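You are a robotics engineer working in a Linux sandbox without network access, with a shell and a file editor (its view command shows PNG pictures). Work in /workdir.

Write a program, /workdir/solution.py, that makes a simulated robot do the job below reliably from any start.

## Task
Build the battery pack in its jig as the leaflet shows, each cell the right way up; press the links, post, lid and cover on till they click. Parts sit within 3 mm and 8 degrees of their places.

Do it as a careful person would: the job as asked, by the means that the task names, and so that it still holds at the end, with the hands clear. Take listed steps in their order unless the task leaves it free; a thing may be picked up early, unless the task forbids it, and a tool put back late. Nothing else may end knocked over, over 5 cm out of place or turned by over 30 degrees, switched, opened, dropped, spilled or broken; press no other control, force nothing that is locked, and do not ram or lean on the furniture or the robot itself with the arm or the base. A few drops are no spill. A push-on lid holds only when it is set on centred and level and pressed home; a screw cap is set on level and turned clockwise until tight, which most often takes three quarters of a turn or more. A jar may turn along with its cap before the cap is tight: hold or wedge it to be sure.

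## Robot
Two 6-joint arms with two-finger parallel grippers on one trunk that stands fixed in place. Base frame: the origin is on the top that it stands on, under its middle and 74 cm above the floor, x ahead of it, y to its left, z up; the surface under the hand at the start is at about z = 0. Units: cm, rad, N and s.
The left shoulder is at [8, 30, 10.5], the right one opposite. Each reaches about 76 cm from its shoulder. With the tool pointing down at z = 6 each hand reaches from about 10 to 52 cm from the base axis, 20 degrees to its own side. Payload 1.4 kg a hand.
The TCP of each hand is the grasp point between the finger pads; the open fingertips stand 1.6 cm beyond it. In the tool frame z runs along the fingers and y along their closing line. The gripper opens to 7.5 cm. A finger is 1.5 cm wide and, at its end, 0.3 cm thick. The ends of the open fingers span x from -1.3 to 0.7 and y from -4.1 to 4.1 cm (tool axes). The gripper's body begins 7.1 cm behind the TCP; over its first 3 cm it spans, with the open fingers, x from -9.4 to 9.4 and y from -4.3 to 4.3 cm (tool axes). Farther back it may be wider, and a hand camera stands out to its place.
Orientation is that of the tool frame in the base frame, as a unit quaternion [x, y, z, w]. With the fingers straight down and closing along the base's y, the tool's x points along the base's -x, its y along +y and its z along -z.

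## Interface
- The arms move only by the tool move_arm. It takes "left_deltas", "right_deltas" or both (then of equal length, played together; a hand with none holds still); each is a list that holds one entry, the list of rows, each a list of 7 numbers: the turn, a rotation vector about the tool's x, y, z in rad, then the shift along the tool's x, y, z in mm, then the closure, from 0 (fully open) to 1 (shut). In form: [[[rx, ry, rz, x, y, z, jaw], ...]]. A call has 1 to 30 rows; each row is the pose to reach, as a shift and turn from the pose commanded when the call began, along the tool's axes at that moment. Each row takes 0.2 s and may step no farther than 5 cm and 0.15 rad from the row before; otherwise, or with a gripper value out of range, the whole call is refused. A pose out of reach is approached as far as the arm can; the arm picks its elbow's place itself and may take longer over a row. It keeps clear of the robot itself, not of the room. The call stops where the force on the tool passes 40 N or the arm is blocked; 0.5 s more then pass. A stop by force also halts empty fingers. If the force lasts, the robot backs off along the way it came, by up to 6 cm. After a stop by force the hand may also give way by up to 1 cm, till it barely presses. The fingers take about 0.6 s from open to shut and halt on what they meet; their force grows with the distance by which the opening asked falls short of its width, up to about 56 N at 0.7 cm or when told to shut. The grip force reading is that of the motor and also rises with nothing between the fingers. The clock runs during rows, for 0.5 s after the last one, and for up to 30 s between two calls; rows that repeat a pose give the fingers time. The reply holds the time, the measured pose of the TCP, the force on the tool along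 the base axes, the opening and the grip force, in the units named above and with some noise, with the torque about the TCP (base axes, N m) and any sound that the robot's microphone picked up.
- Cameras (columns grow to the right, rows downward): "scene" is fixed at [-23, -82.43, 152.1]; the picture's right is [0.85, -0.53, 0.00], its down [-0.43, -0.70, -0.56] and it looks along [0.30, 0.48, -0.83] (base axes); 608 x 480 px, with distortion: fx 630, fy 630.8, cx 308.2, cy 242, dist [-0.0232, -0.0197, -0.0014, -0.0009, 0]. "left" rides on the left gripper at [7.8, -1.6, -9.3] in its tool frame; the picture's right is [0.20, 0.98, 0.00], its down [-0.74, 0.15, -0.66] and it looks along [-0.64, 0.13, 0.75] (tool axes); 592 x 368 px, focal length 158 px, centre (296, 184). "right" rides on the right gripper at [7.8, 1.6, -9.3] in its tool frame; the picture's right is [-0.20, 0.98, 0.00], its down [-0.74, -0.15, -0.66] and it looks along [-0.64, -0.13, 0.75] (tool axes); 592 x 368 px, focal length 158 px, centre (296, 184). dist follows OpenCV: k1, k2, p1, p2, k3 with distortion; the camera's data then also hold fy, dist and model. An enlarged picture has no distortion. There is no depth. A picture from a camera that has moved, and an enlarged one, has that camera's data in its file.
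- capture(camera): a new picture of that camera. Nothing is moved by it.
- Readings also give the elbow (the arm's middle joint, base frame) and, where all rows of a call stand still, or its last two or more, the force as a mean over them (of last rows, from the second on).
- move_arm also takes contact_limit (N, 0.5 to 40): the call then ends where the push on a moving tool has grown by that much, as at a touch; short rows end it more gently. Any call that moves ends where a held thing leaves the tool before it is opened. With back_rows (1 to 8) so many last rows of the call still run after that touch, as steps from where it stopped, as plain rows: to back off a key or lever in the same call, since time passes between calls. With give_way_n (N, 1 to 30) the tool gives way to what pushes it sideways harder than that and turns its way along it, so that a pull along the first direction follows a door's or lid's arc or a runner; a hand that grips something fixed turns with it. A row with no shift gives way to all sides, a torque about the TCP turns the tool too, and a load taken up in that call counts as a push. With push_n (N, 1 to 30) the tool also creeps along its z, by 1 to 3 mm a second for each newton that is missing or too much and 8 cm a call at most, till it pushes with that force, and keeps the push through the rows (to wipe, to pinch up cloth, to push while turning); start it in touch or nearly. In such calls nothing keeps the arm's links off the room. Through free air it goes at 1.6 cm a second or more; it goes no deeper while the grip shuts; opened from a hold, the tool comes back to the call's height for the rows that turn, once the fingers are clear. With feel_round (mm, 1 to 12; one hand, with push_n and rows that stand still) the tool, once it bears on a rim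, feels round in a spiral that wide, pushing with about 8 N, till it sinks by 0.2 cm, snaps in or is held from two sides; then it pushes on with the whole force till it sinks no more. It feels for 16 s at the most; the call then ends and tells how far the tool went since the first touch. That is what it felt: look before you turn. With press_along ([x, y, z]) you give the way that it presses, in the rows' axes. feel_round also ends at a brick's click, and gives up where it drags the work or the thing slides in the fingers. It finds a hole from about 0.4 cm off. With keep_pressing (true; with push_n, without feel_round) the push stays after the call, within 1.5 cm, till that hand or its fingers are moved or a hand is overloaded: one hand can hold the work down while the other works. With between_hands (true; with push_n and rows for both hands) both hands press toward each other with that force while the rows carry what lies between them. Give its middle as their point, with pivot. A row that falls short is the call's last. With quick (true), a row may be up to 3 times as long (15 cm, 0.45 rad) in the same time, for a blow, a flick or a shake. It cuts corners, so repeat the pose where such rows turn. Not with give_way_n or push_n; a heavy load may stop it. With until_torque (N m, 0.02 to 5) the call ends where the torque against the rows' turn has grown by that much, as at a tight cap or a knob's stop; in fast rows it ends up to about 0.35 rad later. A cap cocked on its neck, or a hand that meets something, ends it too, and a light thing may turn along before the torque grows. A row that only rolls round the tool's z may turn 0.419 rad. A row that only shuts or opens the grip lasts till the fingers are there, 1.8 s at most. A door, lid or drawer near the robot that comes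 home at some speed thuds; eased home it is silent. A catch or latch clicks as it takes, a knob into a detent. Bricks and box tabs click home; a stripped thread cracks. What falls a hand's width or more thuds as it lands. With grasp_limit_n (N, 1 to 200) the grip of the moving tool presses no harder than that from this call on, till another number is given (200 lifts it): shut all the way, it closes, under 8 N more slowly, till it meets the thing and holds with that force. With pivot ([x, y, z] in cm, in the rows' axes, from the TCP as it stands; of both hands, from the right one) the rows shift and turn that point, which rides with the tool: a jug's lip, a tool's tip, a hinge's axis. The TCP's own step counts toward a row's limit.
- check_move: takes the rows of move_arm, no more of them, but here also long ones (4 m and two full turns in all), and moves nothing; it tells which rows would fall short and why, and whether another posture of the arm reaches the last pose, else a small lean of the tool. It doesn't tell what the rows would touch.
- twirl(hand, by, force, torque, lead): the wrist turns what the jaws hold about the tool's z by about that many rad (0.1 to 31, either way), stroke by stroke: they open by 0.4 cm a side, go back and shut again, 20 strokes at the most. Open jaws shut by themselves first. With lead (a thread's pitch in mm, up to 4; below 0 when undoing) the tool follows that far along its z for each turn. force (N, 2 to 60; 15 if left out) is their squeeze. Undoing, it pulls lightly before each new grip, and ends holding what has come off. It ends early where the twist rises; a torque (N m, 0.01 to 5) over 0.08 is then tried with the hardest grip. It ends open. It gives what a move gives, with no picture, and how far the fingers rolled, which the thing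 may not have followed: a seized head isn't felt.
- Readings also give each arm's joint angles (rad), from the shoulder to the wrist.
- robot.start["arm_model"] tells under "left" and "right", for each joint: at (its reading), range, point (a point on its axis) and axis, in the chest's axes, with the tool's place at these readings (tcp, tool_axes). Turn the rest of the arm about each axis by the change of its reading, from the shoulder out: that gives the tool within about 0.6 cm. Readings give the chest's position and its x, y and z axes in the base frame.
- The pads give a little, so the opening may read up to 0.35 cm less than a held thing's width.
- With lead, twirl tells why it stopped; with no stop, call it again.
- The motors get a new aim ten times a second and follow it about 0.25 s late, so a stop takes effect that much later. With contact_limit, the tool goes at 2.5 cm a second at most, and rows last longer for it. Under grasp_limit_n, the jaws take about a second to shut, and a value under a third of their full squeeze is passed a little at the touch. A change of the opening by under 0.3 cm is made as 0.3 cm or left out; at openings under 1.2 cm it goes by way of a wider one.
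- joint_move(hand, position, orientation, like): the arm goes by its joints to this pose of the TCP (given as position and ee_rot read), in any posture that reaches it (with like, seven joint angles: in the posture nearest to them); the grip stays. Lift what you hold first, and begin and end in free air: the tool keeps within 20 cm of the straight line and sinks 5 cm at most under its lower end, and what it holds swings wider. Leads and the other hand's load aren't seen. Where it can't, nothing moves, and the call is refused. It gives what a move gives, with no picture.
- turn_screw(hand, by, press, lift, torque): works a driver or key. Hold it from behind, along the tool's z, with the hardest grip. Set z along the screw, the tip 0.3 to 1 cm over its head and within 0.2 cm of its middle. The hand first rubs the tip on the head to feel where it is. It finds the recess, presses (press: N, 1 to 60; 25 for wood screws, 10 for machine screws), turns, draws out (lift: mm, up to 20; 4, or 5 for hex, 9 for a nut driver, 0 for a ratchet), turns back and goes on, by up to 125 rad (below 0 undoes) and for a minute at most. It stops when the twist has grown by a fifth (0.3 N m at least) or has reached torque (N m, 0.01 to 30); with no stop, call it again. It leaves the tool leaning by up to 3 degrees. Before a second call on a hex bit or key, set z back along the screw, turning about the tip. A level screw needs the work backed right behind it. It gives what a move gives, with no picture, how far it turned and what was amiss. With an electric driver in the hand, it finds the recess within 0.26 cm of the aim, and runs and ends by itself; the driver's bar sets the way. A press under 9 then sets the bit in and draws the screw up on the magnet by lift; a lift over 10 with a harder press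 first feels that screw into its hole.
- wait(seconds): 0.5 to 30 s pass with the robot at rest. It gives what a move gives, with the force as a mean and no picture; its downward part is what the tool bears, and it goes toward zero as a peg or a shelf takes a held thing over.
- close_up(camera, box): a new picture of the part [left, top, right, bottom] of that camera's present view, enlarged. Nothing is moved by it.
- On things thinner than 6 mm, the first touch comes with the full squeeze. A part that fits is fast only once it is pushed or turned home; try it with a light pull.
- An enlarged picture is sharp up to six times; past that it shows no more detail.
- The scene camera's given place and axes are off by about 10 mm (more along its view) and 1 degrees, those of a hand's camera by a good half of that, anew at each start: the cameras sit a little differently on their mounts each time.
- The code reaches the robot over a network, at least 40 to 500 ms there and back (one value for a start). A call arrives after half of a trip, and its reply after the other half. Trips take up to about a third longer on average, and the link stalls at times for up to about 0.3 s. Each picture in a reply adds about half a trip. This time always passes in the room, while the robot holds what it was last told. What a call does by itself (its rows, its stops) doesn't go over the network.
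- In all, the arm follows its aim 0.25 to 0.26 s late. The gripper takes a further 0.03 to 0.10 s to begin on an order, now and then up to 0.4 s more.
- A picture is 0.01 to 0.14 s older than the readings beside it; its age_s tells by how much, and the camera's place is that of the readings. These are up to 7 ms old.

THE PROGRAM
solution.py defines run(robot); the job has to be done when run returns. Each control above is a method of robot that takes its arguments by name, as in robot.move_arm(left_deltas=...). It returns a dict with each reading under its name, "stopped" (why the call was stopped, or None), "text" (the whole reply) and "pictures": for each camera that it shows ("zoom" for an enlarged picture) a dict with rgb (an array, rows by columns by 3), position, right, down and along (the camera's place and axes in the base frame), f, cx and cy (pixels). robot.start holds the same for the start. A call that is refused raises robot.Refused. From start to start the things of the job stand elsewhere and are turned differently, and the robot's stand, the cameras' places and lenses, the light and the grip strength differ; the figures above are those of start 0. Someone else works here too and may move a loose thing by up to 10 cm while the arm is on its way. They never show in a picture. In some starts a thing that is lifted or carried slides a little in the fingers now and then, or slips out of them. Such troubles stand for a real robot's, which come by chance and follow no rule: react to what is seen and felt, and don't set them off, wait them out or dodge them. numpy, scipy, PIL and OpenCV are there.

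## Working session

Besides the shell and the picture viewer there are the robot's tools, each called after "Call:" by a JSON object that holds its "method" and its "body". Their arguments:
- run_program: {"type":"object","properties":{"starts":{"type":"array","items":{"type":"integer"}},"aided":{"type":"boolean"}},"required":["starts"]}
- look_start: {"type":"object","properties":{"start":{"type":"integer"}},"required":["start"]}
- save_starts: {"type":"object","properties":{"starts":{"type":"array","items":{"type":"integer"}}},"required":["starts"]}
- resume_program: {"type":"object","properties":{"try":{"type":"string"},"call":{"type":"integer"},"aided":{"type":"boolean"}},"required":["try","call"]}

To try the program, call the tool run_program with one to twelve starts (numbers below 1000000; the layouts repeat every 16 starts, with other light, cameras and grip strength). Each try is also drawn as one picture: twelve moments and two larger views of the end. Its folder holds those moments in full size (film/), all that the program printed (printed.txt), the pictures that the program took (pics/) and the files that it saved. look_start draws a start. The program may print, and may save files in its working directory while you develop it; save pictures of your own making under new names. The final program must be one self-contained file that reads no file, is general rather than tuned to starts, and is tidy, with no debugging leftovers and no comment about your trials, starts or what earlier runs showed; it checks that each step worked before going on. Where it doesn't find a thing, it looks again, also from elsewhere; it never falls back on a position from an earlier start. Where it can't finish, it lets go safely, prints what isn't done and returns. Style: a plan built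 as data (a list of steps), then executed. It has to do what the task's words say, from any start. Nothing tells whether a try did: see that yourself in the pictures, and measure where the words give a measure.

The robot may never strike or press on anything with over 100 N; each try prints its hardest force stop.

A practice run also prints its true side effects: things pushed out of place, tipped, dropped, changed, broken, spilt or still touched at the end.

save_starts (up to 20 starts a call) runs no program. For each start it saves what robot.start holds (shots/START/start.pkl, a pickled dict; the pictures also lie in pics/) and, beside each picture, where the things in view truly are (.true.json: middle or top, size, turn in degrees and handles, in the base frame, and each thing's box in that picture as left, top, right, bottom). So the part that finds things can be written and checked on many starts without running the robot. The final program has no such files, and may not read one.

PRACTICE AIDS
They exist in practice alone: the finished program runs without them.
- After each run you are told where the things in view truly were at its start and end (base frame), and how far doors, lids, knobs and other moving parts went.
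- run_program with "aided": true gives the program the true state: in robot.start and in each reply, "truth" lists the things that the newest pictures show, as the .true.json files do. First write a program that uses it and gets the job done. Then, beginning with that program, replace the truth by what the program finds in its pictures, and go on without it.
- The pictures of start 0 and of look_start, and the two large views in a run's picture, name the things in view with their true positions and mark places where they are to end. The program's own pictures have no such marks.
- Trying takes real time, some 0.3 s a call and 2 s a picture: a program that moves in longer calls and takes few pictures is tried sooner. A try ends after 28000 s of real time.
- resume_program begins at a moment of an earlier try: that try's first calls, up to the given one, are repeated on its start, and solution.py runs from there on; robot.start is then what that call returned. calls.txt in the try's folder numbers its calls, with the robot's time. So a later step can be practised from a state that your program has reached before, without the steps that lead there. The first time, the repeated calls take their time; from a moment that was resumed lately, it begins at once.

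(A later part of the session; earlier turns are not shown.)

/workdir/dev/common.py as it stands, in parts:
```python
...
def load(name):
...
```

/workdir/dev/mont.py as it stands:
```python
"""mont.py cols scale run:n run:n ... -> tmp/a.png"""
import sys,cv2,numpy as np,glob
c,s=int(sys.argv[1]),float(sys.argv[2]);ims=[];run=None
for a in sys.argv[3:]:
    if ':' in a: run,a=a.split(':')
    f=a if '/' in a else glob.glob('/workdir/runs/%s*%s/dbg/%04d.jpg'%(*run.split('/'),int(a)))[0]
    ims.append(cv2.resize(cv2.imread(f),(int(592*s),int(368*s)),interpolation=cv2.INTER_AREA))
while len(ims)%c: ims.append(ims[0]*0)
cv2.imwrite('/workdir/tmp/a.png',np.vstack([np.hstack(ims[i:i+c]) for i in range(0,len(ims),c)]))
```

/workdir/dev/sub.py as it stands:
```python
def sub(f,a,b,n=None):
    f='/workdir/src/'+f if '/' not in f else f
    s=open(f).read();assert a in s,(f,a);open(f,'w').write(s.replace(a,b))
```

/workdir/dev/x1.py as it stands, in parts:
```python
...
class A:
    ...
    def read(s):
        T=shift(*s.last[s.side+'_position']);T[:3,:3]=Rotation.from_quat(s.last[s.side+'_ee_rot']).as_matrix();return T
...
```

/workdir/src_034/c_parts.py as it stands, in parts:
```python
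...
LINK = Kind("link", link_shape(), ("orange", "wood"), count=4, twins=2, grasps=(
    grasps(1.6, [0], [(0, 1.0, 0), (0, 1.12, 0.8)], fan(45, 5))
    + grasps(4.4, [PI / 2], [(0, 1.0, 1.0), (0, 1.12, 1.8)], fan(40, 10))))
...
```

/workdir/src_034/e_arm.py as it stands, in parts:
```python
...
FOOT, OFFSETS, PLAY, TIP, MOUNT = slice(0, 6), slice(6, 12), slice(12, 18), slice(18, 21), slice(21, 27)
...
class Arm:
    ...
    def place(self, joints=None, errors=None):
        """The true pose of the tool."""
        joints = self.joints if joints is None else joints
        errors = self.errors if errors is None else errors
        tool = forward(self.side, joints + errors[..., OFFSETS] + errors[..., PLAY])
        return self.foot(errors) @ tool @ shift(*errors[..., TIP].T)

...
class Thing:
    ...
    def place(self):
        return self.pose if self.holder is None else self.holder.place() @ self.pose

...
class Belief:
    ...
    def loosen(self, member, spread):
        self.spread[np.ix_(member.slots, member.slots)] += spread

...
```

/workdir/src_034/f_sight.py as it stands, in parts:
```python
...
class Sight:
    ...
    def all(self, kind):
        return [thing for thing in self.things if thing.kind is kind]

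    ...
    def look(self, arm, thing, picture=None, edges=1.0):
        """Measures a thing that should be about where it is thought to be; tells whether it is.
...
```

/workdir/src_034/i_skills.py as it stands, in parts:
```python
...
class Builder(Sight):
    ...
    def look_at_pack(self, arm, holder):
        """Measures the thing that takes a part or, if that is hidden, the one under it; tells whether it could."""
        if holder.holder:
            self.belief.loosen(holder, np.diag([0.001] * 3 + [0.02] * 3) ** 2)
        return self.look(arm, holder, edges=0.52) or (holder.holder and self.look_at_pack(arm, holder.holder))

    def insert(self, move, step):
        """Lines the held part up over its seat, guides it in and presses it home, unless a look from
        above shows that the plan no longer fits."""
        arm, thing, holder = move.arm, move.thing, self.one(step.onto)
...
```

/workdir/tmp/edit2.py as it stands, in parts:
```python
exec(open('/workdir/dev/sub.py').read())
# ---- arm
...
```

```bash
cd /workdir && grep -n "^VIEW\|^NEXT_MOVE\|^EASE.*STUCK\|^RELERR\|^ACCOMPLISH" runs/035_start98/out.txt | cut -c1-170 | head -120
```

```text
43:VIEW missing rack lid link link link link cell cell cell cell cell cell cell cell cell cpu 13.0/15
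70:VIEW missing link cpu 9.3/24
76:VIEW missing link cpu 1.7/26
80:VIEW missing link cpu 0.9/27
88:VIEW missing link cpu 1.1/28
98:VIEW missing link cpu 4.8/33
107:VIEW missing link cpu 2.1/35
111:VIEW missing link cpu 1.5/37
118:VIEW missing link cpu 3.1/40
125:VIEW missing link cpu 3.6/44
135:VIEW missing link cpu 3.2/48
139:VIEW missing link cpu 1.5/50
144:VIEW missing link cpu 2.7/53
148:VIEW missing link cpu 1.6/55
154:VIEW missing link cpu 3.1/59
159:VIEW missing link cpu 1.2/61
165:VIEW missing link cpu 2.2/63
168:VIEW missing link cpu 0.8/64
175:VIEW missing link cpu 3.0/68
182:VIEW missing link cpu 2.6/71
186:VIEW missing link cpu 1.2/73
194:VIEW missing link cpu 2.7/76
203:VIEW missing  cpu 3.7/80
205:NEXT_MOVE right base (42.48 -7.98 -0.14 y-114.5 t0.2) w5.6 tool [42.4  -8.14  2.85] tilt 10  drop 0.00 final False cpu 0.0/80
217:VIEW missing  cpu 3.3/84
227:NEXT_MOVE right base (42.25 -7.65 2.77 y-114.6 t0.7) w5.6 tool [16.82  3.89  2.48] tilt 10 (17.18 3.69 -0.16 y150.0 t0.0) drop 0.00 final False cpu 3.3/90
235:NEXT_MOVE right base (17.18 3.69 -0.16 y150.0 t0.0) w5.6 tool [17.18  3.69  2.84] tilt 0  drop 0.00 final False cpu 0.1/91
248:VIEW missing  cpu 4.7/96
258:NEXT_MOVE right base (16.84 2.93 2.59 y150.1 t0.8) w5.6 tool [ 29.93 -11.65   3.19] tilt 1 (29.91 -11.75 0.33 y-87.2 t0.4) drop 0.00 final True cpu 0.0/100
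265:NEXT_MOVE right base (29.93 -11.52 4.93 y-86.8 t0.5) w5.6 tool [ 29.93 -11.65   3.19] tilt 1 (29.91 -11.75 0.33 y-87.2 t0.4) drop 0.00 final True cpu 0.0/101
273:EASE base 0.74 STUCK
288:ACCOMPLISH base into the jig ============================== cpu 24.6/105
289:NEXT_MOVE right sensor (45.91 -26.02 0.30 y-9.0 t0.0) w0.8 tool [ 45.9  -26.12   4.8 ] tilt 6  drop 0.00 final False cpu 0.1/105
293:VIEW missing  cpu 1.2/106
300:NEXT_MOVE right sensor (45.70 -25.52 3.21 y-98.5 t0.1) w0.8 tool [ 30.08 -13.19   6.02] tilt 6 (29.99 -13.10 1.54 y-87.2 t0.4) drop 0.00 final True cpu 0.0/107
304:RELERR r sensor up tool [ 0.7 -1.5 -0.9] base [ 0.2 -1.6  1. ] baseerr [ 18.9 -32.3  -0.1]
317:ACCOMPLISH heat sensor into its hole ============================== cpu 3.6/108
318:NEXT_MOVE left cell (31.40 5.22 0.30 y-5.7 t0.1) w2.2 tool [31.31  5.18  5.  ] tilt 6  drop 0.00 final False cpu 0.4/109
324:VIEW missing  cpu 1.2/110
331:NEXT_MOVE left cell (31.61 5.01 3.44 y-155.8 t0.3) w2.2 tool [28.26 -6.34  5.43] tilt 6 (28.33 -6.39 0.58 y-87.3 t0.5) drop 0.00 final True cpu 0.1/111
335:RELERR l cell up tool [ 5.8 -2.1  0.7] base [-2.   5.9 -0.1] baseerr [ 18.7 -32.2   0. ]
352:ACCOMPLISH plus-up cell 1 ============================== cpu 6.1/114
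353:NEXT_MOVE left cell (30.77 17.74 0.30 y12.0 t0.1) w2.2 tool [30.58 17.7   4.98] tilt 12  drop 0.00 final False cpu 0.4/115
360:VIEW missing  cpu 2.0/117
367:NEXT_MOVE left cell (30.89 17.80 3.55 y12.0 t1.3) w2.2 tool [31.02 -8.7   6.66] tilt 12 (31.06 -8.94 0.61 y-87.1 t0.4) drop 1.45 final True cpu 0.1/118
371:RELERR l cell up tool [-0.2  2.3  0.6] base [ 0.3  2.3 -0.5] baseerr [ 18.9 -32.2   0.3]
387:ACCOMPLISH plus-up cell 2 ============================== cpu 6.2/120
388:NEXT_MOVE left cell (42.43 12.01 -0.01 y10.4 t0.2) w2.2 tool [42.35 11.82  4.67] tilt 12  drop 0.00 final False cpu 0.4/121
395:VIEW missing  cpu 2.2/124
402:NEXT_MOVE left cell (42.30 12.21 3.01 y70.6 t0.5) w2.2 tool [ 28.56 -11.49   6.72] tilt 12 (28.61 -11.77 0.66 y-87.1 t0.3) drop 1.45 final True cpu 0.2/124
406:RELERR l cell up tool [ 1.5 -0.3 -0.2] base [-1.5 -0.4 -0.1] baseerr [ 18.8 -32.2   0.6]
415:EASE cell 2.62 STUCK
430:ACCOMPLISH plus-up cell 3 ============================== cpu 6.7/127
431:NEXT_MOVE left cell (45.23 17.41 -0.01 y-6.0 t0.2) w2.2 tool [44.98 17.1   4.61] tilt 24  drop 0.00 final False cpu 0.4/128
435:VIEW missing  cpu 0.7/129
442:NEXT_MOVE left cell (45.34 17.47 3.20 y53.7 t0.5) w2.2 tool [ 31.31 -13.98   6.42] tilt 24 (31.34 -14.33 0.68 y-87.1 t0.3) drop 1.45 final True cpu 0.1/130
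446:RELERR l cell up tool [-1.4 -2.2  0.2] base [ 1.4 -2.2  0.4] baseerr [ 18.8 -32.3   0.6]
465:ACCOMPLISH plus-up cell 4 ============================== cpu 5.1/132
466:NEXT_MOVE left cell (21.49 21.63 0.02 y-12.9 t0.2) w2.2 tool [21.27 21.41  4.67] tilt 18  drop 0.00 final False cpu 0.3/133
470:VIEW missing  cpu 0.6/134
478:NEXT_MOVE left cell (21.34 21.58 3.06 y46.8 t0.4) w2.2 tool [ 28.89 -16.89   5.47] tilt 18 (28.90 -17.17 0.70 y-87.1 t0.3) drop 0.00 final True cpu 0.2/135
482:RELERR l cell up tool [ 1.  -5.6 -0. ] base [-1.  -5.6 -0.1] baseerr [ 18.9 -32.3   0.5]
504:ACCOMPLISH plus-up cell 5 ============================== cpu 5.5/138
505:NEXT_MOVE left cell (35.84 22.33 4.58 y165.6 t179.9) w2.2 tool [35.9  22.53  4.95] tilt 12  drop 0.00 final False cpu 0.3/138
509:VIEW missing  cpu 0.6/139
516:NEXT_MOVE left cell (35.86 22.25 7.79 y75.4 t179.4) w2.2 tool [30.71 -6.25  7.01] tilt 12 (30.94 -6.24 4.95 y92.9 t179.7) drop 1.80 final True cpu 0.2/140
520:RELERR l cell down tool [-5.8 -0.7  2. ] base [ 0.7  6.1 -0.7] baseerr [ 18.8 -32.2   0.6]
535:ACCOMPLISH minus-up cell 1 ============================== cpu 6.0/144
536:NEXT_MOVE left cell (36.09 18.11 4.57 y-178.9 t180.0) w2.2 tool [35.98 17.93  4.95] tilt 12  drop 0.00 final False cpu 0.2/144
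540:VIEW missing  cpu 0.6/145
547:NEXT_MOVE left cell (35.99 18.20 7.61 y-118.6 t178.8) w2.2 tool [28.42 -8.86  7.09] tilt 13 (28.46 -9.04 4.96 y93.0 t179.6) drop 1.80 final True cpu 0.2/146
551:RELERR l cell down tool [ 3.   3.1 -1.2] base [-3.2  3.1  0.6] baseerr [ 18.8 -32.2   0.6]
568:ACCOMPLISH minus-up cell 2 ============================== cpu 4.7/148
569:NEXT_MOVE right cell (31.28 9.47 4.58 y-178.5 t180.0) w2.2 tool [31.29  9.07  4.89] tilt 24  drop 0.00 final False cpu 0.1/149
575:VIEW missing  cpu 0.4/150
582:NEXT_MOVE right cell (31.21 9.35 7.47 y-88.8 t179.0) w2.2 tool [ 31.23 -11.91   7.12] tilt 24 (31.20 -11.61 4.98 y92.9 t179.6) drop 1.80 final True cpu 0.1/151
586:RELERR r cell down tool [ 0.8  0.3 -0. ] base [ 0.8 -0.3 -0.3] baseerr [ 19.  -32.1   0.4]
602:ACCOMPLISH minus-up cell 3 ============================== cpu 4.1/153
603:NEXT_MOVE left cell (30.94 13.54 4.56 y-171.5 t180.0) w2.2 tool [31.09 13.92  4.88] tilt 24  drop 0.00 final False cpu 0.2/153
609:VIEW missing  cpu 0.7/154
616:NEXT_MOVE left cell (30.94 13.63 7.68 y69.0 t179.2) w2.2 tool [ 28.73 -14.04   6.96] tilt 24 (28.75 -14.43 4.96 y92.9 t179.7) drop 1.80 final True cpu 0.1/155
620:RELERR l cell down tool [ 1.2 -2.6 -0.3] base [-1.3 -2.6 -0.1] baseerr [ 19.  -32.2   0.5]
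635:ACCOMPLISH minus-up cell 4 ============================== cpu 4.3/157
636:NEXT_MOVE right cell (36.83 5.33 4.57 y-177.4 t180.0) w2.2 tool [36.68  5.05  4.92] tilt 18  drop 0.00 final False cpu 0.1/157
641:VIEW missing  cpu 0.5/158
648:NEXT_MOVE right cell (36.76 5.40 7.08 y-117.3 t179.7) w2.2 tool [ 31.5  -17.27   7.02] tilt 18 (31.49 -17.02 4.98 y92.9 t179.7) drop 1.45 final True cpu 0.1/159
652:RELERR r cell down tool [ 0.6  6.1 -0.6] base [ 0.8 -6.1  0.4] baseerr [ 19.1 -32.3   0.2]
668:ACCOMPLISH minus-up cell 5 ============================== cpu 3.6/160
669:NEXT_MOVE right link (39.21 -34.05 0.00 y76.6 t0.1) w1.6 tool [ 39.19 -34.13   2.  ] tilt 5  drop 0.00 final False cpu 0.0/161
674:VIEW missing  cpu 1.3/162
681:NEXT_MOVE right link (39.17 -34.18 3.06 y78.0 t0.4) w1.6 tool [ 31.16 -10.49   6.86] tilt 4 (31.17 -10.28 4.94 y-87.1 t0.2) drop 0.00 final True cpu 0.0/163
685:RELERR r link up tool [ 0.9 -1.7 -0.3] base [0.9 1.7 0.3] baseerr [ 19.2 -32.3   0.2]
702:ACCOMPLISH link 1 ============================== cpu 4.8/165
703:NEXT_MOVE right link (28.27 -36.06 0.00 y0.5 t0.0) w1.6 tool [ 28.18 -36.06   2.  ] tilt 5  drop 0.00 final False cpu 0.1/165
708:VIEW missing  cpu 0.8/166
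715:NEXT_MOVE right link (28.39 -36.28 3.28 y0.6 t0.3) w1.6 tool [ 28.6  -10.6    6.84] tilt 5 (28.58 -10.40 4.94 y-87.2 t0.3) drop 0.00 final True cpu 0.0/167
719:RELERR r link up tool [-1.8 -1.1  0.7] base [-1.9  1.1 -0.6] baseerr [ 19.2 -32.3   0.3]
735:ACCOMPLISH link 2 ============================== cpu 4.0/169
736:NEXT_MOVE right link (46.10 -45.34 0.01 y136.2 t0.1) w1.6 tool [ 45.97 -45.22   1.99] tilt 10  drop 0.00 final False cpu 0.1/169
740:VIEW missing  cpu 0.5/170
747:NEXT_MOVE right link (45.98 -45.35 2.50 y-43.6 t0.9) w1.6 tool [ 31.45 -15.93   6.74] tilt 10 (31.44 -15.69 4.97 y-87.2 t0.3) drop 0.00 final True cpu 0.0/171
751:RELERR r link up tool [0.7 4.9 0.3] base [ 0.7 -4.9 -0.4] baseerr [ 19.3 -32.3   0.1]
767:ACCOMPLISH link 3 ============================== cpu 3.3/173
768:NEXT_MOVE right link (13.28 -36.52 -0.00 y-59.8 t0.0) w1.6 tool [ 13.49 -36.88   1.91] tilt 25  drop 0.00 final False cpu 0.0/173
774:VIEW missing  cpu 1.0/174
782:NEXT_MOVE right link (13.38 -36.33 3.04 y-59.7 t0.4) w1.6 tool [ 28.86 -16.03   6.79] tilt 25 (28.85 -15.82 4.94 y-87.2 t0.2) drop 0.00 final True cpu 0.0/175
786:RELERR r link up tool [ 2.6 -5.7  1.7] base [-3.1 -5.7 -0.4] baseerr [ 19.4 -32.3   0.1]
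801:ACCOMPLISH link 4 ============================== cpu 4.1/177
802:NEXT_MOVE right post (21.85 -28.02 1.01 y83.7 t89.8) w2.6 tool [ 22.22 -24.65   2.27] tilt 0  drop 0.00 final False cpu 8.5/185
807:VIEW missing  cpu 0.5/186
818:NEXT_MOVE right post (21.87 -28.12 4.01 y84.0 t89.0) w2.6 tool [ 15.   -18.4    2.14] tilt 1 (13.35 -15.51 1.01 y-60.0 t90.0) drop 0.00 final False cpu 9.2/198
826:NEXT_MOVE right post (13.35 -15.51 1.01 y-60.0 t90.0) w2.6 tool [ 15.3  -18.88   2.13] tilt 30  drop 0.00 final False cpu 0.1/199
830:VIEW missing  cpu 1.1/200
840:NEXT_MOVE right post (13.10 -15.53 4.23 y-59.9 t90.0) w2.6 tool [29.75 -7.33  8.73] tilt 60 (29.70 -6.28 4.90 y-87.2 t0.3) drop 0.00 final True cpu 0.0/202
864:ACCOMPLISH terminal post ============================== cpu 28.3/205
865:NEXT_MOVE right lid (37.92 -45.99 -0.01 y88.1 t0.2) w5.8 tool [ 37.93 -45.66   3.13] tilt 20  drop 0.00 final False cpu 0.0/205
868:VIEW missing  cpu 0.2/206
877:NEXT_MOVE right lid (37.70 -46.29 2.80 y87.5 t0.1) w5.8 tool [ 29.98 -11.85   5.91] tilt 20 (29.98 -11.64 2.73 y-87.2 t0.3) drop 0.00 final True cpu 0.0/208
893:EASE lid 1.21 STUCK
902:EASE lid 1.19 STUCK
```

```bash
cd /workdir && sed -n 864,1000p runs/035_start98/out.txt | grep -v "^  P" | cut -c1-170; sed -n 877,912p runs/035_start98/out.txt | cut -c1-150; python3 - <<'E'
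exec(open('dev/common.py').read())
for d in ['035_start98','035_start99','035_start96','035_start100','035_start97']:
  for f in ['state.pkl','state_16.pkl']:
    w=load('runs/%s/%s'%(d,f))
    for a in w.arms: print(d,f[:8],a.side[0],'foot',np.round(a.errors[FOOT]*[57.3,57.3,57.3,1,1,1],1),'off',np.round(a.errors[OFFSETS]*57.3,1))
E
```

```text
ACCOMPLISH terminal post ============================== cpu 28.3/205
NEXT_MOVE right lid (37.92 -45.99 -0.01 y88.1 t0.2) w5.8 tool [ 37.93 -45.66   3.13] tilt 20  drop 0.00 final False cpu 0.0/205
VIEW missing  cpu 0.2/206
  M 312 r lid e0.95 p0.82 OK (37.78 -46.39 -0.01 y87.5 t0.3) step [-0.06 -0.16 -0.54 -4.01  1.3  -0.02]
  M 313 r lid e0.95 p0.83 OK (37.77 -46.39 -0.02 y87.5 t0.2) step [  0.02  -0.25 -21.39   2.24  16.43  -0.22]
  M 314 r lid e0.71 p0.40 OK (37.78 -46.39 -0.02 y-92.5 t0.2) step [ 0.02  0.24 -0.34 -3.58 -0.59 -0.19]
  M 315 r lid e0.84 p0.89 OK (37.70 -46.29 2.80 y87.5 t0.1) step [-0.2   0.2   0.23  0.65 -0.13 -0.64]
NEXT_MOVE right lid (37.70 -46.29 2.80 y87.5 t0.1) w5.8 tool [ 29.98 -11.85   5.91] tilt 20 (29.98 -11.64 2.73 y-87.2 t0.3) drop 0.00 final True cpu 0.0/208
  M 316 r base e0.60 p0.71 -- (29.96 -11.53 0.34 y-87.1 t0.1) step [ 0.    0.18  0.07 -1.22 -0.1   0.09]
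  M 317 r lid e0.92 p0.92 OK (30.12 -11.81 10.45 y-87.5 t0.9) step [ 0.07  0.28  0.12 -0.16  0.03 -0.18]
EASE lid 1.21 STUCK
EASE lid 1.19 STUCK
EASE lid 1.15 STUCK
EASE lid 1.13 STUCK
EASE lid 1.03 STUCK
EASE lid 0.97 STUCK
EASE lid 0.95 STUCK
EASE lid 0.94 STUCK
EASE lid 0.86 STUCK
EASE lid 0.29 in
  M 318 r base e0.45 p0.96 -- (29.94 -11.69 0.31 y-87.2 t0.3) step [-0.07 -0.07 -0.04  0.52 -0.36 -0.14]
  M 319 r jig e0.58 p0.86 -- (30.03 -11.73 -0.06 y-87.3 t0.2) step [ 0.16  0.05 -0.1  -0.03  1.48  0.22]
  M 320 r lid e0.77 p0.93 OK (29.92 -11.72 2.65 y-87.7 t0.3) step [-0.32  0.18 -0.57  0.98 -0.29 -0.72]
INSPECT lid cpu 1.6/212
ACCOMPLISH lid ============================== cpu 6.5/212
NEXT_MOVE left cover (19.69 -12.90 0.01 y156.5 t0.0) w3.1 tool [ 19.53 -12.84   2.29] tilt 10  drop 0.00 final False cpu 0.0/212
  M 321 l rack e0.97 p0.90 OK (33.60 13.53 -0.06 y93.0 t0.2) step [ 0.04  0.22 -0.02 -1.4   0.85 -1.3 ]
  M 322 l sensor stand e0.82 p0.37 OK (45.93 -26.04 0.01 y92.8 t0.2) step [-0.    0.    0.    0.03 -0.04 -0.01]
VIEW missing  cpu 0.7/213
  M 323 l cover e0.99 p0.99 OK (19.51 -12.79 0.02 y156.5 t0.0) step [ 0.02  0.05 -0.    2.06 -0.37  0.11]
  M 324 l cover e0.99 p0.99 OK (19.51 -12.79 0.02 y156.2 t0.3) step [ 0.27  0.04 22.28 -0.2   1.57  0.19]
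  M 325 l cover e0.20 p0.83 -- (19.59 -12.71 0.00 y96.1 t0.0) step [ 0.02 -0.01 -0.92  1.55  2.38  0.05]
  M 326 l cover e1.00 p0.89 OK (19.73 -12.87 3.03 y-23.7 t1.4) step [ 0.08 -1.26 -0.08  1.73  0.09 -0.03]
NEXT_MOVE left cover (19.73 -12.87 3.04 y-23.7 t1.4) w3.1 tool [29.65 -6.05  9.73] tilt 9 (29.66 -6.26 7.55 y-87.2 t0.3) drop 0.00 final True cpu 0.0/214
  M 327 l lid e0.74 p0.59 OK (30.04 -11.64 2.87 y-87.4 t0.4) step [ 0.13 -0.04 -0.19 -0.3   1.1   1.47]
NEXT_MOVE right lid (37.70 -46.29 2.80 y87.5 t0.1) w5.8 tool [ 29.98 -11.85   5.91] tilt 20 (29.98 -11.64 2.73 y-87.2 t0.3) drop 0.00 final True cpu 0
  P r t1144.4 n55 [ 30.09 -11.92  13.67] off [ 2.91 -1.65 -1.73] c F [4. 3. 2.] g5.70 
  M 316 r base e0.60 p0.71 -- (29.96 -11.53 0.34 y-87.1 t0.1) step [ 0.    0.18  0.07 -1.22 -0.1   0.09]
  M 317 r lid e0.92 p0.92 OK (30.12 -11.81 10.45 y-87.5 t0.9) step [ 0.07  0.28  0.12 -0.16  0.03 -0.18]
  P r t1146.7 n1 [ 29.94 -11.93  13.06] off [-0.4  -1.01 -0.72] w F [2. 1. 0.] g5.70 
  P r t1147.5 n1 [ 29.9  -11.86  13.07] off [-0.8  -0.28 -0.61] w F [-2. -1. -2.] g5.70 
  P r t1149.0 n4 [ 29.96 -11.79  12.3 ] off [-0.21  0.37  0.23] w F [-1. -0. -0.] g5.70 
  P r t1150.5 n4 [ 30.   -11.78  11.46] off [ 0.16  0.53 -0.36] w F [-0.  0.  1.] g5.70 
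  P r t1152.0 n4 [ 30.12 -11.79  10.92] off [1.39 0.46 2.58] w F [2. 1. 0.] g5.70 
  P r t1153.4 n4 [ 29.97 -11.78  10.24] off [-0.11  0.55  1.2 ] w F [ 3.  0. -1.] g5.70 
  P r t1154.5 n2 [ 30.06 -11.78   9.25] off [ 0.75  0.55 -1.87] w F [1. 2. 1.] g5.70 
  P r t1156.0 n4 [ 30.1  -11.78   8.47] off [1.14 0.54 0.16] w F [ 0. -0.  1.] g5.70 
  P r t1157.5 n4 [ 30.01 -11.68   7.54] off [ 0.32  1.49 -1.27] w F [ 1. -0.  1.] g5.70 
  P r t1158.9 n4 [ 30.13 -11.77   7.16] off [1.5  0.6  4.18] w F [-0.  1.  5.] g5.70 
  P r t1160.4 n4 [ 30.06 -11.68   7.13] off [0.83 1.52 7.69] w F [1. 2. 9.] g5.70 
  P r t1164.9 n19 [ 30.14 -11.77   7.13] off [1.53 0.63 8.04] c F [-0.  0.  5.] g5.70 
EASE lid 1.21 STUCK
  P r t1165.8 n1 [ 30.08 -11.78   7.68] off [1.01 0.5  0.5 ] w F [-1. -1. -2.] g5.70 
  P r t1166.6 n1 [ 30.09 -11.75   7.63] off [ 1.09  0.86 -0.03] w F [ 0.  0. -1.] g5.70 
  P r t1167.5 n1 [ 29.97 -11.69   7.62] off [-0.11  1.42 -0.1 ] w F [ 3.  2. -0.] g5.70 
  P r t1168.4 n1 [ 30.09 -11.81   7.66] off [1.03 0.25 0.3 ] w F [-2. -1. -1.] g5.70 
  P r t1169.2 n1 [ 29.98 -11.75   7.5 ] off [-0.03  0.81 -1.32] w F [-0. -1. -0.] g5.70 
  P r t1170.7 n4 [ 30.   -11.71   7.09] off [0.13 1.19 3.84] w F [0. 1. 5.] g5.70 
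  P r t1172.2 n4 [ 30.06 -11.81   7.1 ] off [0.75 0.19 8.15] w F [2. 3. 7.] g5.70 
  P r t1176.5 n18 [ 30.   -11.79   7.12] off [0.22 0.46 8.17] c F [-0.  1.  4.] g5.70 
EASE lid 1.19 STUCK
  P r t1177.3 n1 [ 30.12 -11.85   7.16] off [-0.35 -0.17 -4.55] w F [-2. -1. -2.] g5.70 
  P r t1178.2 n1 [ 30.1  -11.79   7.67] off [-0.55  0.45  0.56] w F [ 0. -0. -2.] g5.70 
  P r t1179.7 n4 [ 30.16 -11.86   7.07] off [ 0.03 -0.23  1.99] w F [-1.  1.  2.] g5.70 
  P r t1180.8 n2 [ 30.13 -11.82   7.05] off [-0.24  0.1   7.8 ] w F [-1.  0.  6.] g5.70 
  P r t1185.2 n19 [ 30.13 -11.84   7.08] off [-0.21 -0.09  8.23] c F [-1.  1.  4.] g5.70 
EASE lid 1.15 STUCK
  P r t1186.1 n1 [ 29.92 -11.74   7.53] off [ 1.12  0.9  -0.5 ] w F [ 0.  1. -4.] g5.70 
  P r t1187.0 n1 [ 30.   -11.84   7.71] off [ 1.83 -0.12  1.28] w F [ 1.  2. -1.] g5.70 
  P r t1188.0 n1 [ 29.9  -11.71   7.69] off [0.91 1.23 1.15] w F [3. 2. 0.] g5.70 
  P r t1188.9 n1 [ 29.99 -11.86   7.63] off [ 1.81 -0.3   0.52] w F [-1.  1.  0.] g5.70 
035_start98 state.pk l foot [-0.1 -1.3 -2.   6.2 -0.9 -0.1] off [-3.9  0.8 -0.   0.5  0.2  0.4]
035_start98 state.pk r foot [ 0.1 -0.2 -1.4 -1.1 -0.5 -0.6] off [-4.7 -0.5 -1.5 -1.1  1.8  1.2]
035_start98 state_16 l foot [-0.  -1.3 -2.1  6.2 -0.9  0.1] off [-4.   0.9  0.5 -0.1  0.1  0.5]
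035_start98 state_16 r foot [-0.  -0.4 -1.2 -1.6 -0.8  0.1] off [-5.3  0.4 -0.3 -3.   1.9  1.6]
035_start99 state.pk l foot [ 0.  -0.3  0.3 -3.4  0.9  0. ] off [ 0.7 -0.2  0.8  1.   0.8 -3.4]
035_start99 state.pk r foot [ 0.1 -1.2  0.7 -1.7  1.2  0. ] off [ 2.6  0.3  0.8  1.  -2.3 -1.3]
035_start99 state_16 l foot [ 0.1 -0.7  0.5 -3.6  0.8  0.1] off [ 1.1 -0.   1.4  0.6  0.5 -4. ]
035_start99 state_16 r foot [ 0.1 -1.2  0.5 -1.8  1.3 -0.3] off [ 1.8  1.  -0.2  1.7 -2.  -0.4]
035_start96 state.pk l foot [-0.3  0.   0.3 -1.7 -0.7 -0.1] off [ 0.5 -0.5 -0.3 -0.7  1.6  1.9]
035_start96 state.pk r foot [-0.2 -0.9  0.5  0.2 -0.8 -0.1] off [ 1.2  0.1  0.  -0.4 -0.7 -1.7]
035_start96 state_16 l foot [-0.1 -1.1  0.6 -1.8 -0.9 -0.4] off [ 0.6  0.6 -0.6 -0.6  1.3  1.7]
035_start96 state_16 r foot [ 0.  -0.9  0.5  0.1 -0.9 -0.1] off [ 1.2  0.7  0.  -0.6 -0.6 -1.6]
035_start100 state.pk l foot [ 0.  -0.5  0.2  0.5 -0.6  0.3] off [ 0.4 -0.1  1.9  2.4  3.2  1.9]
035_start100 state.pk r foot [-0.4 -0.9  0.3  0.4 -0.4 -0. ] off [ 1.   0.1  0.1  0.1  0.5 -0.3]
035_start100 state_16 l foot [ 0.  -0.9  0.4  0.3 -0.7 -0.6] off [ 0.7  0.7 -0.2  4.3  3.1  1.7]
035_start100 state_16 r foot [-0.1 -1.1  0.4  0.4 -0.5 -0.2] off [ 1.   0.9  0.   0.2  0.4 -0.5]
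035_start97 state.pk l foot [ 0.2 -0.8  1.  -3.7 -1.3 -0.3] off [ 2.3  0.4 -0.8 -2.7 -0.1  0.5]
035_start97 state.pk r foot [ 0.2 -1.3  1.2  1.8 -1.2 -0.2] off [ 2.7  0.6 -0.1 -0.6  0.5 -5.5]
035_start97 state_16 l foot [ 0.4 -0.8  1.3 -3.9 -1.4 -0.4] off [ 3.2  0.6 -1.  -2.7 -0.8 -0.8]
035_start97 state_16 r foot [ 0.  -1.3  1.1  1.7 -1.5  0.1] off [ 2.7  1.   0.3 -1.3  0.7 -5.5]
```

```bash
cd /workdir && for k in lid base cover link post sensor; do echo "== $k"; for d in runs/03[0-5]_*; do x=$(grep "^EASE $k" $d/out.txt 2>/dev/null | grep -c STUCK); if [ "$x" -gt 0 ]; then echo -n "$(basename $d | sed 's/_start/\//'): "; grep "^EASE $k" $d/out.txt | grep STUCK | awk '{printf "%s ", $3}'; echo -n "| "; fi; done; echo; done 2>/dev/null; sed -n 912,990p runs/035_start98/out.txt | grep -B3 "^EASE" | cut -c1-120 | tail -32; python3 dev/mont.py 2 1.0 035/98:315 316 317 320
```

```text
== lid
035/98: 1.21 1.19 1.15 1.13 1.03 0.97 0.95 0.94 0.86 | 
== base
033/64: 0.76 | 033/72: 0.76 0.79 0.80 | 034/80: 0.80 0.72 0.72 | 034/84: 0.63 | 034/87: 0.72 | 035/103: 0.53 | 035/113: 0.80 | 035/98: 0.74 | 035/99: 0.61 | 
== cover
035/97: 0.66 | 
== link
033/64: 0.47 | 034/81: 0.58 | 035/102: 0.92 | 035/97: 0.93 0.93 | 
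== post
033/74: 0.66 | 033/75: 0.52 | 034/80: 0.50 | 035/106: 0.53 | 035/113: 0.61 0.48 | 035/119: 0.52 | 035/96: 0.48 | 035/99: 0.55 | 
== sensor

  P r t1197.2 n19 [ 29.98 -11.85   7.05] off [ 1.66 -0.23  8.52] c F [-0.  1.  3.] g5.70 
EASE lid 1.13 STUCK
--
  P r t1203.0 n4 [ 29.88 -11.67   6.93] off [-0.99 -0.12  1.07] w F [0. 0. 2.] g5.70 
  P r t1204.5 n4 [ 29.95 -11.82   6.93] off [-0.3  -1.56  8.01] w F [2. 2. 8.] g5.70 
  P r t1208.7 n18 [ 29.91 -11.78   6.96] off [-0.72 -1.19  8.31] c F [0. 1. 4.] g5.70 
EASE lid 1.03 STUCK
--
  P r t1214.3 n2 [ 30.01 -11.92   6.95] off [0.25 0.84 2.5 ] w F [2. 2. 3.] g5.70 
  P r t1215.8 n4 [ 30.03 -11.95   6.9 ] off [0.51 0.52 7.49] w F [1. 2. 8.] g5.70 
  P r t1220.2 n19 [ 30.   -11.91   6.9 ] off [0.23 0.95 7.98] c F [2. 0. 4.] g5.70 
EASE lid 0.97 STUCK
--
  P r t1226.1 n4 [ 30.09 -11.77   6.84] off [-0.91 -1.41  4.58] w F [-1. -1.  4.] g5.70 
  P r t1227.2 n2 [ 30.02 -11.69   6.83] off [-1.66 -0.6   7.53] w F [2. 1. 7.] g5.70 
  P r t1231.7 n19 [ 30.1  -11.81   6.88] off [-0.78 -1.73  7.99] c F [0. 0. 4.] g5.70 
EASE lid 0.95 STUCK
--
  P r t1237.7 n4 [ 29.97 -11.89   6.91] off [1.84 1.37 3.16] w F [0. 0. 2.] g5.70 
  P r t1239.1 n4 [ 29.96 -11.88   6.87] off [1.74 1.5  7.6 ] w F [2. 2. 6.] g5.70 
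  P r t1243.6 n19 [ 29.97 -11.92   6.86] off [1.88 1.08 7.87] c F [1. 1. 4.] g5.70 
EASE lid 0.94 STUCK
--
  P r t1248.5 n4 [ 30.17 -11.94   6.82] off [-0.1   0.92  2.49] w F [-0.  2.  2.] g5.70 
  P r t1249.6 n2 [ 30.18 -11.96   6.79] off [-0.03  0.7   7.1 ] w F [2. 3. 6.] g5.70 
  P r t1254.0 n19 [ 30.16 -11.95   6.79] off [-0.24  0.83  7.12] c F [-0.  2.  4.] g5.70 
EASE lid 0.86 STUCK
--
  P r t1259.9 n4 [ 29.86 -11.71   6.71] off [ 0.74 -0.79  3.1 ] w F [1. 0. 5.] g5.70 
  P r t1261.0 n2 [ 29.88 -11.76   6.33] off [ 0.98 -1.33  2.58] w F [ 1. -0.  2.] g5.70 
  P r t1261.8 n1 [ 29.87 -11.77   6.22] off [ 0.88 -1.41  1.42] w F [2. 1. 4.] g5.70 
EASE lid 0.29 in
```

View /workdir/tmp/a.png

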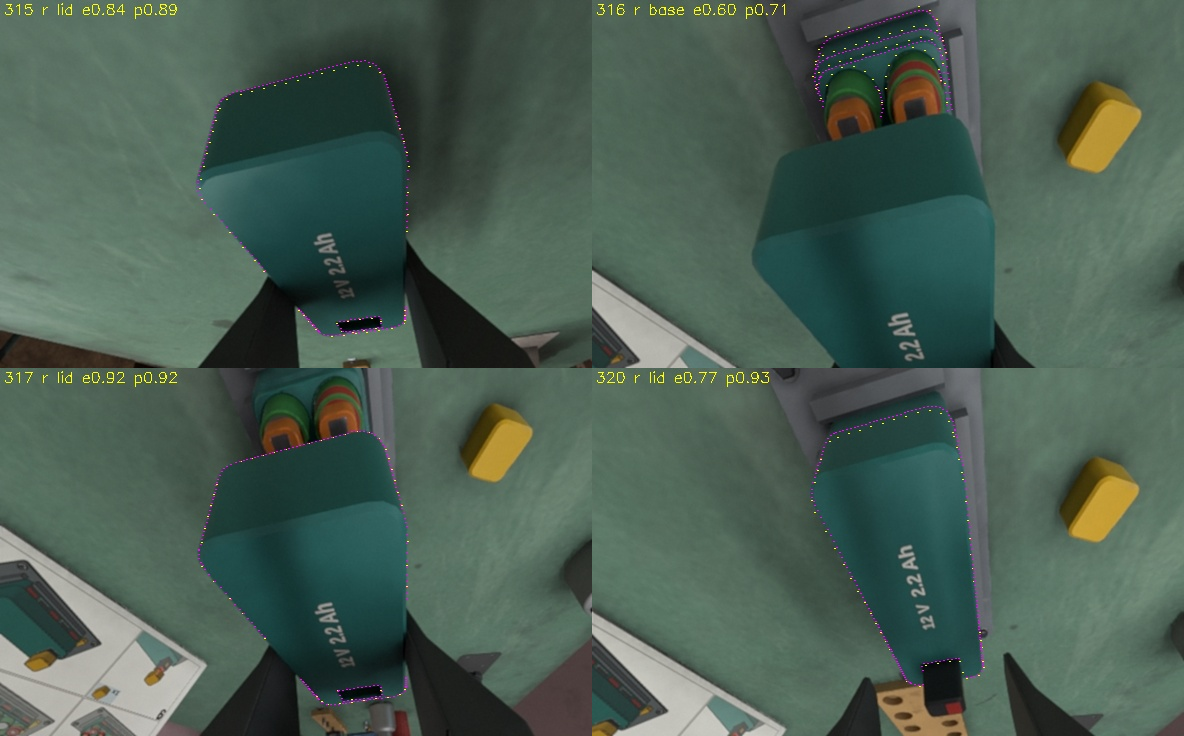

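```bash
cd /workdir && python3 - <<'E'
exec(open('dev/sub.py').read())
sub('src/i_skills.py','''        """Measures the thing that takes a part or, if that is hidden, the one under it; tells whether it could."""
        if holder.holder:
            self.belief.loosen(holder, np.diag([0.001] * 3 + [0.02] * 3) ** 2)
        return self.look(arm, holder, edges=0.52) or (holder.holder and self.look_at_pack(arm, holder.holder))
''','''        """Measures the thing that takes a part or, if that is hidden, the one under it; tells whether it could.
        A hand that leans far over sees the base by the links on it."""
        if holder.holder:
            self.belief.loosen(holder, np.diag([0.001] * 3 + [0.02] * 3) ** 2)
        landmarks = [link for link in self.all(LINK) if link.holder is holder and arm.place()[Z, Z] > -0.75]
        seen = [self.look(arm, link) for link in landmarks] + [self.look(arm, holder, edges=0.52)]
        return any(seen) or (holder.holder and self.look_at_pack(arm, holder.holder))
''')
E
dev/mk.sh dev/hooks.py
```

```text
import 0.7s
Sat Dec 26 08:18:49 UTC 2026
```

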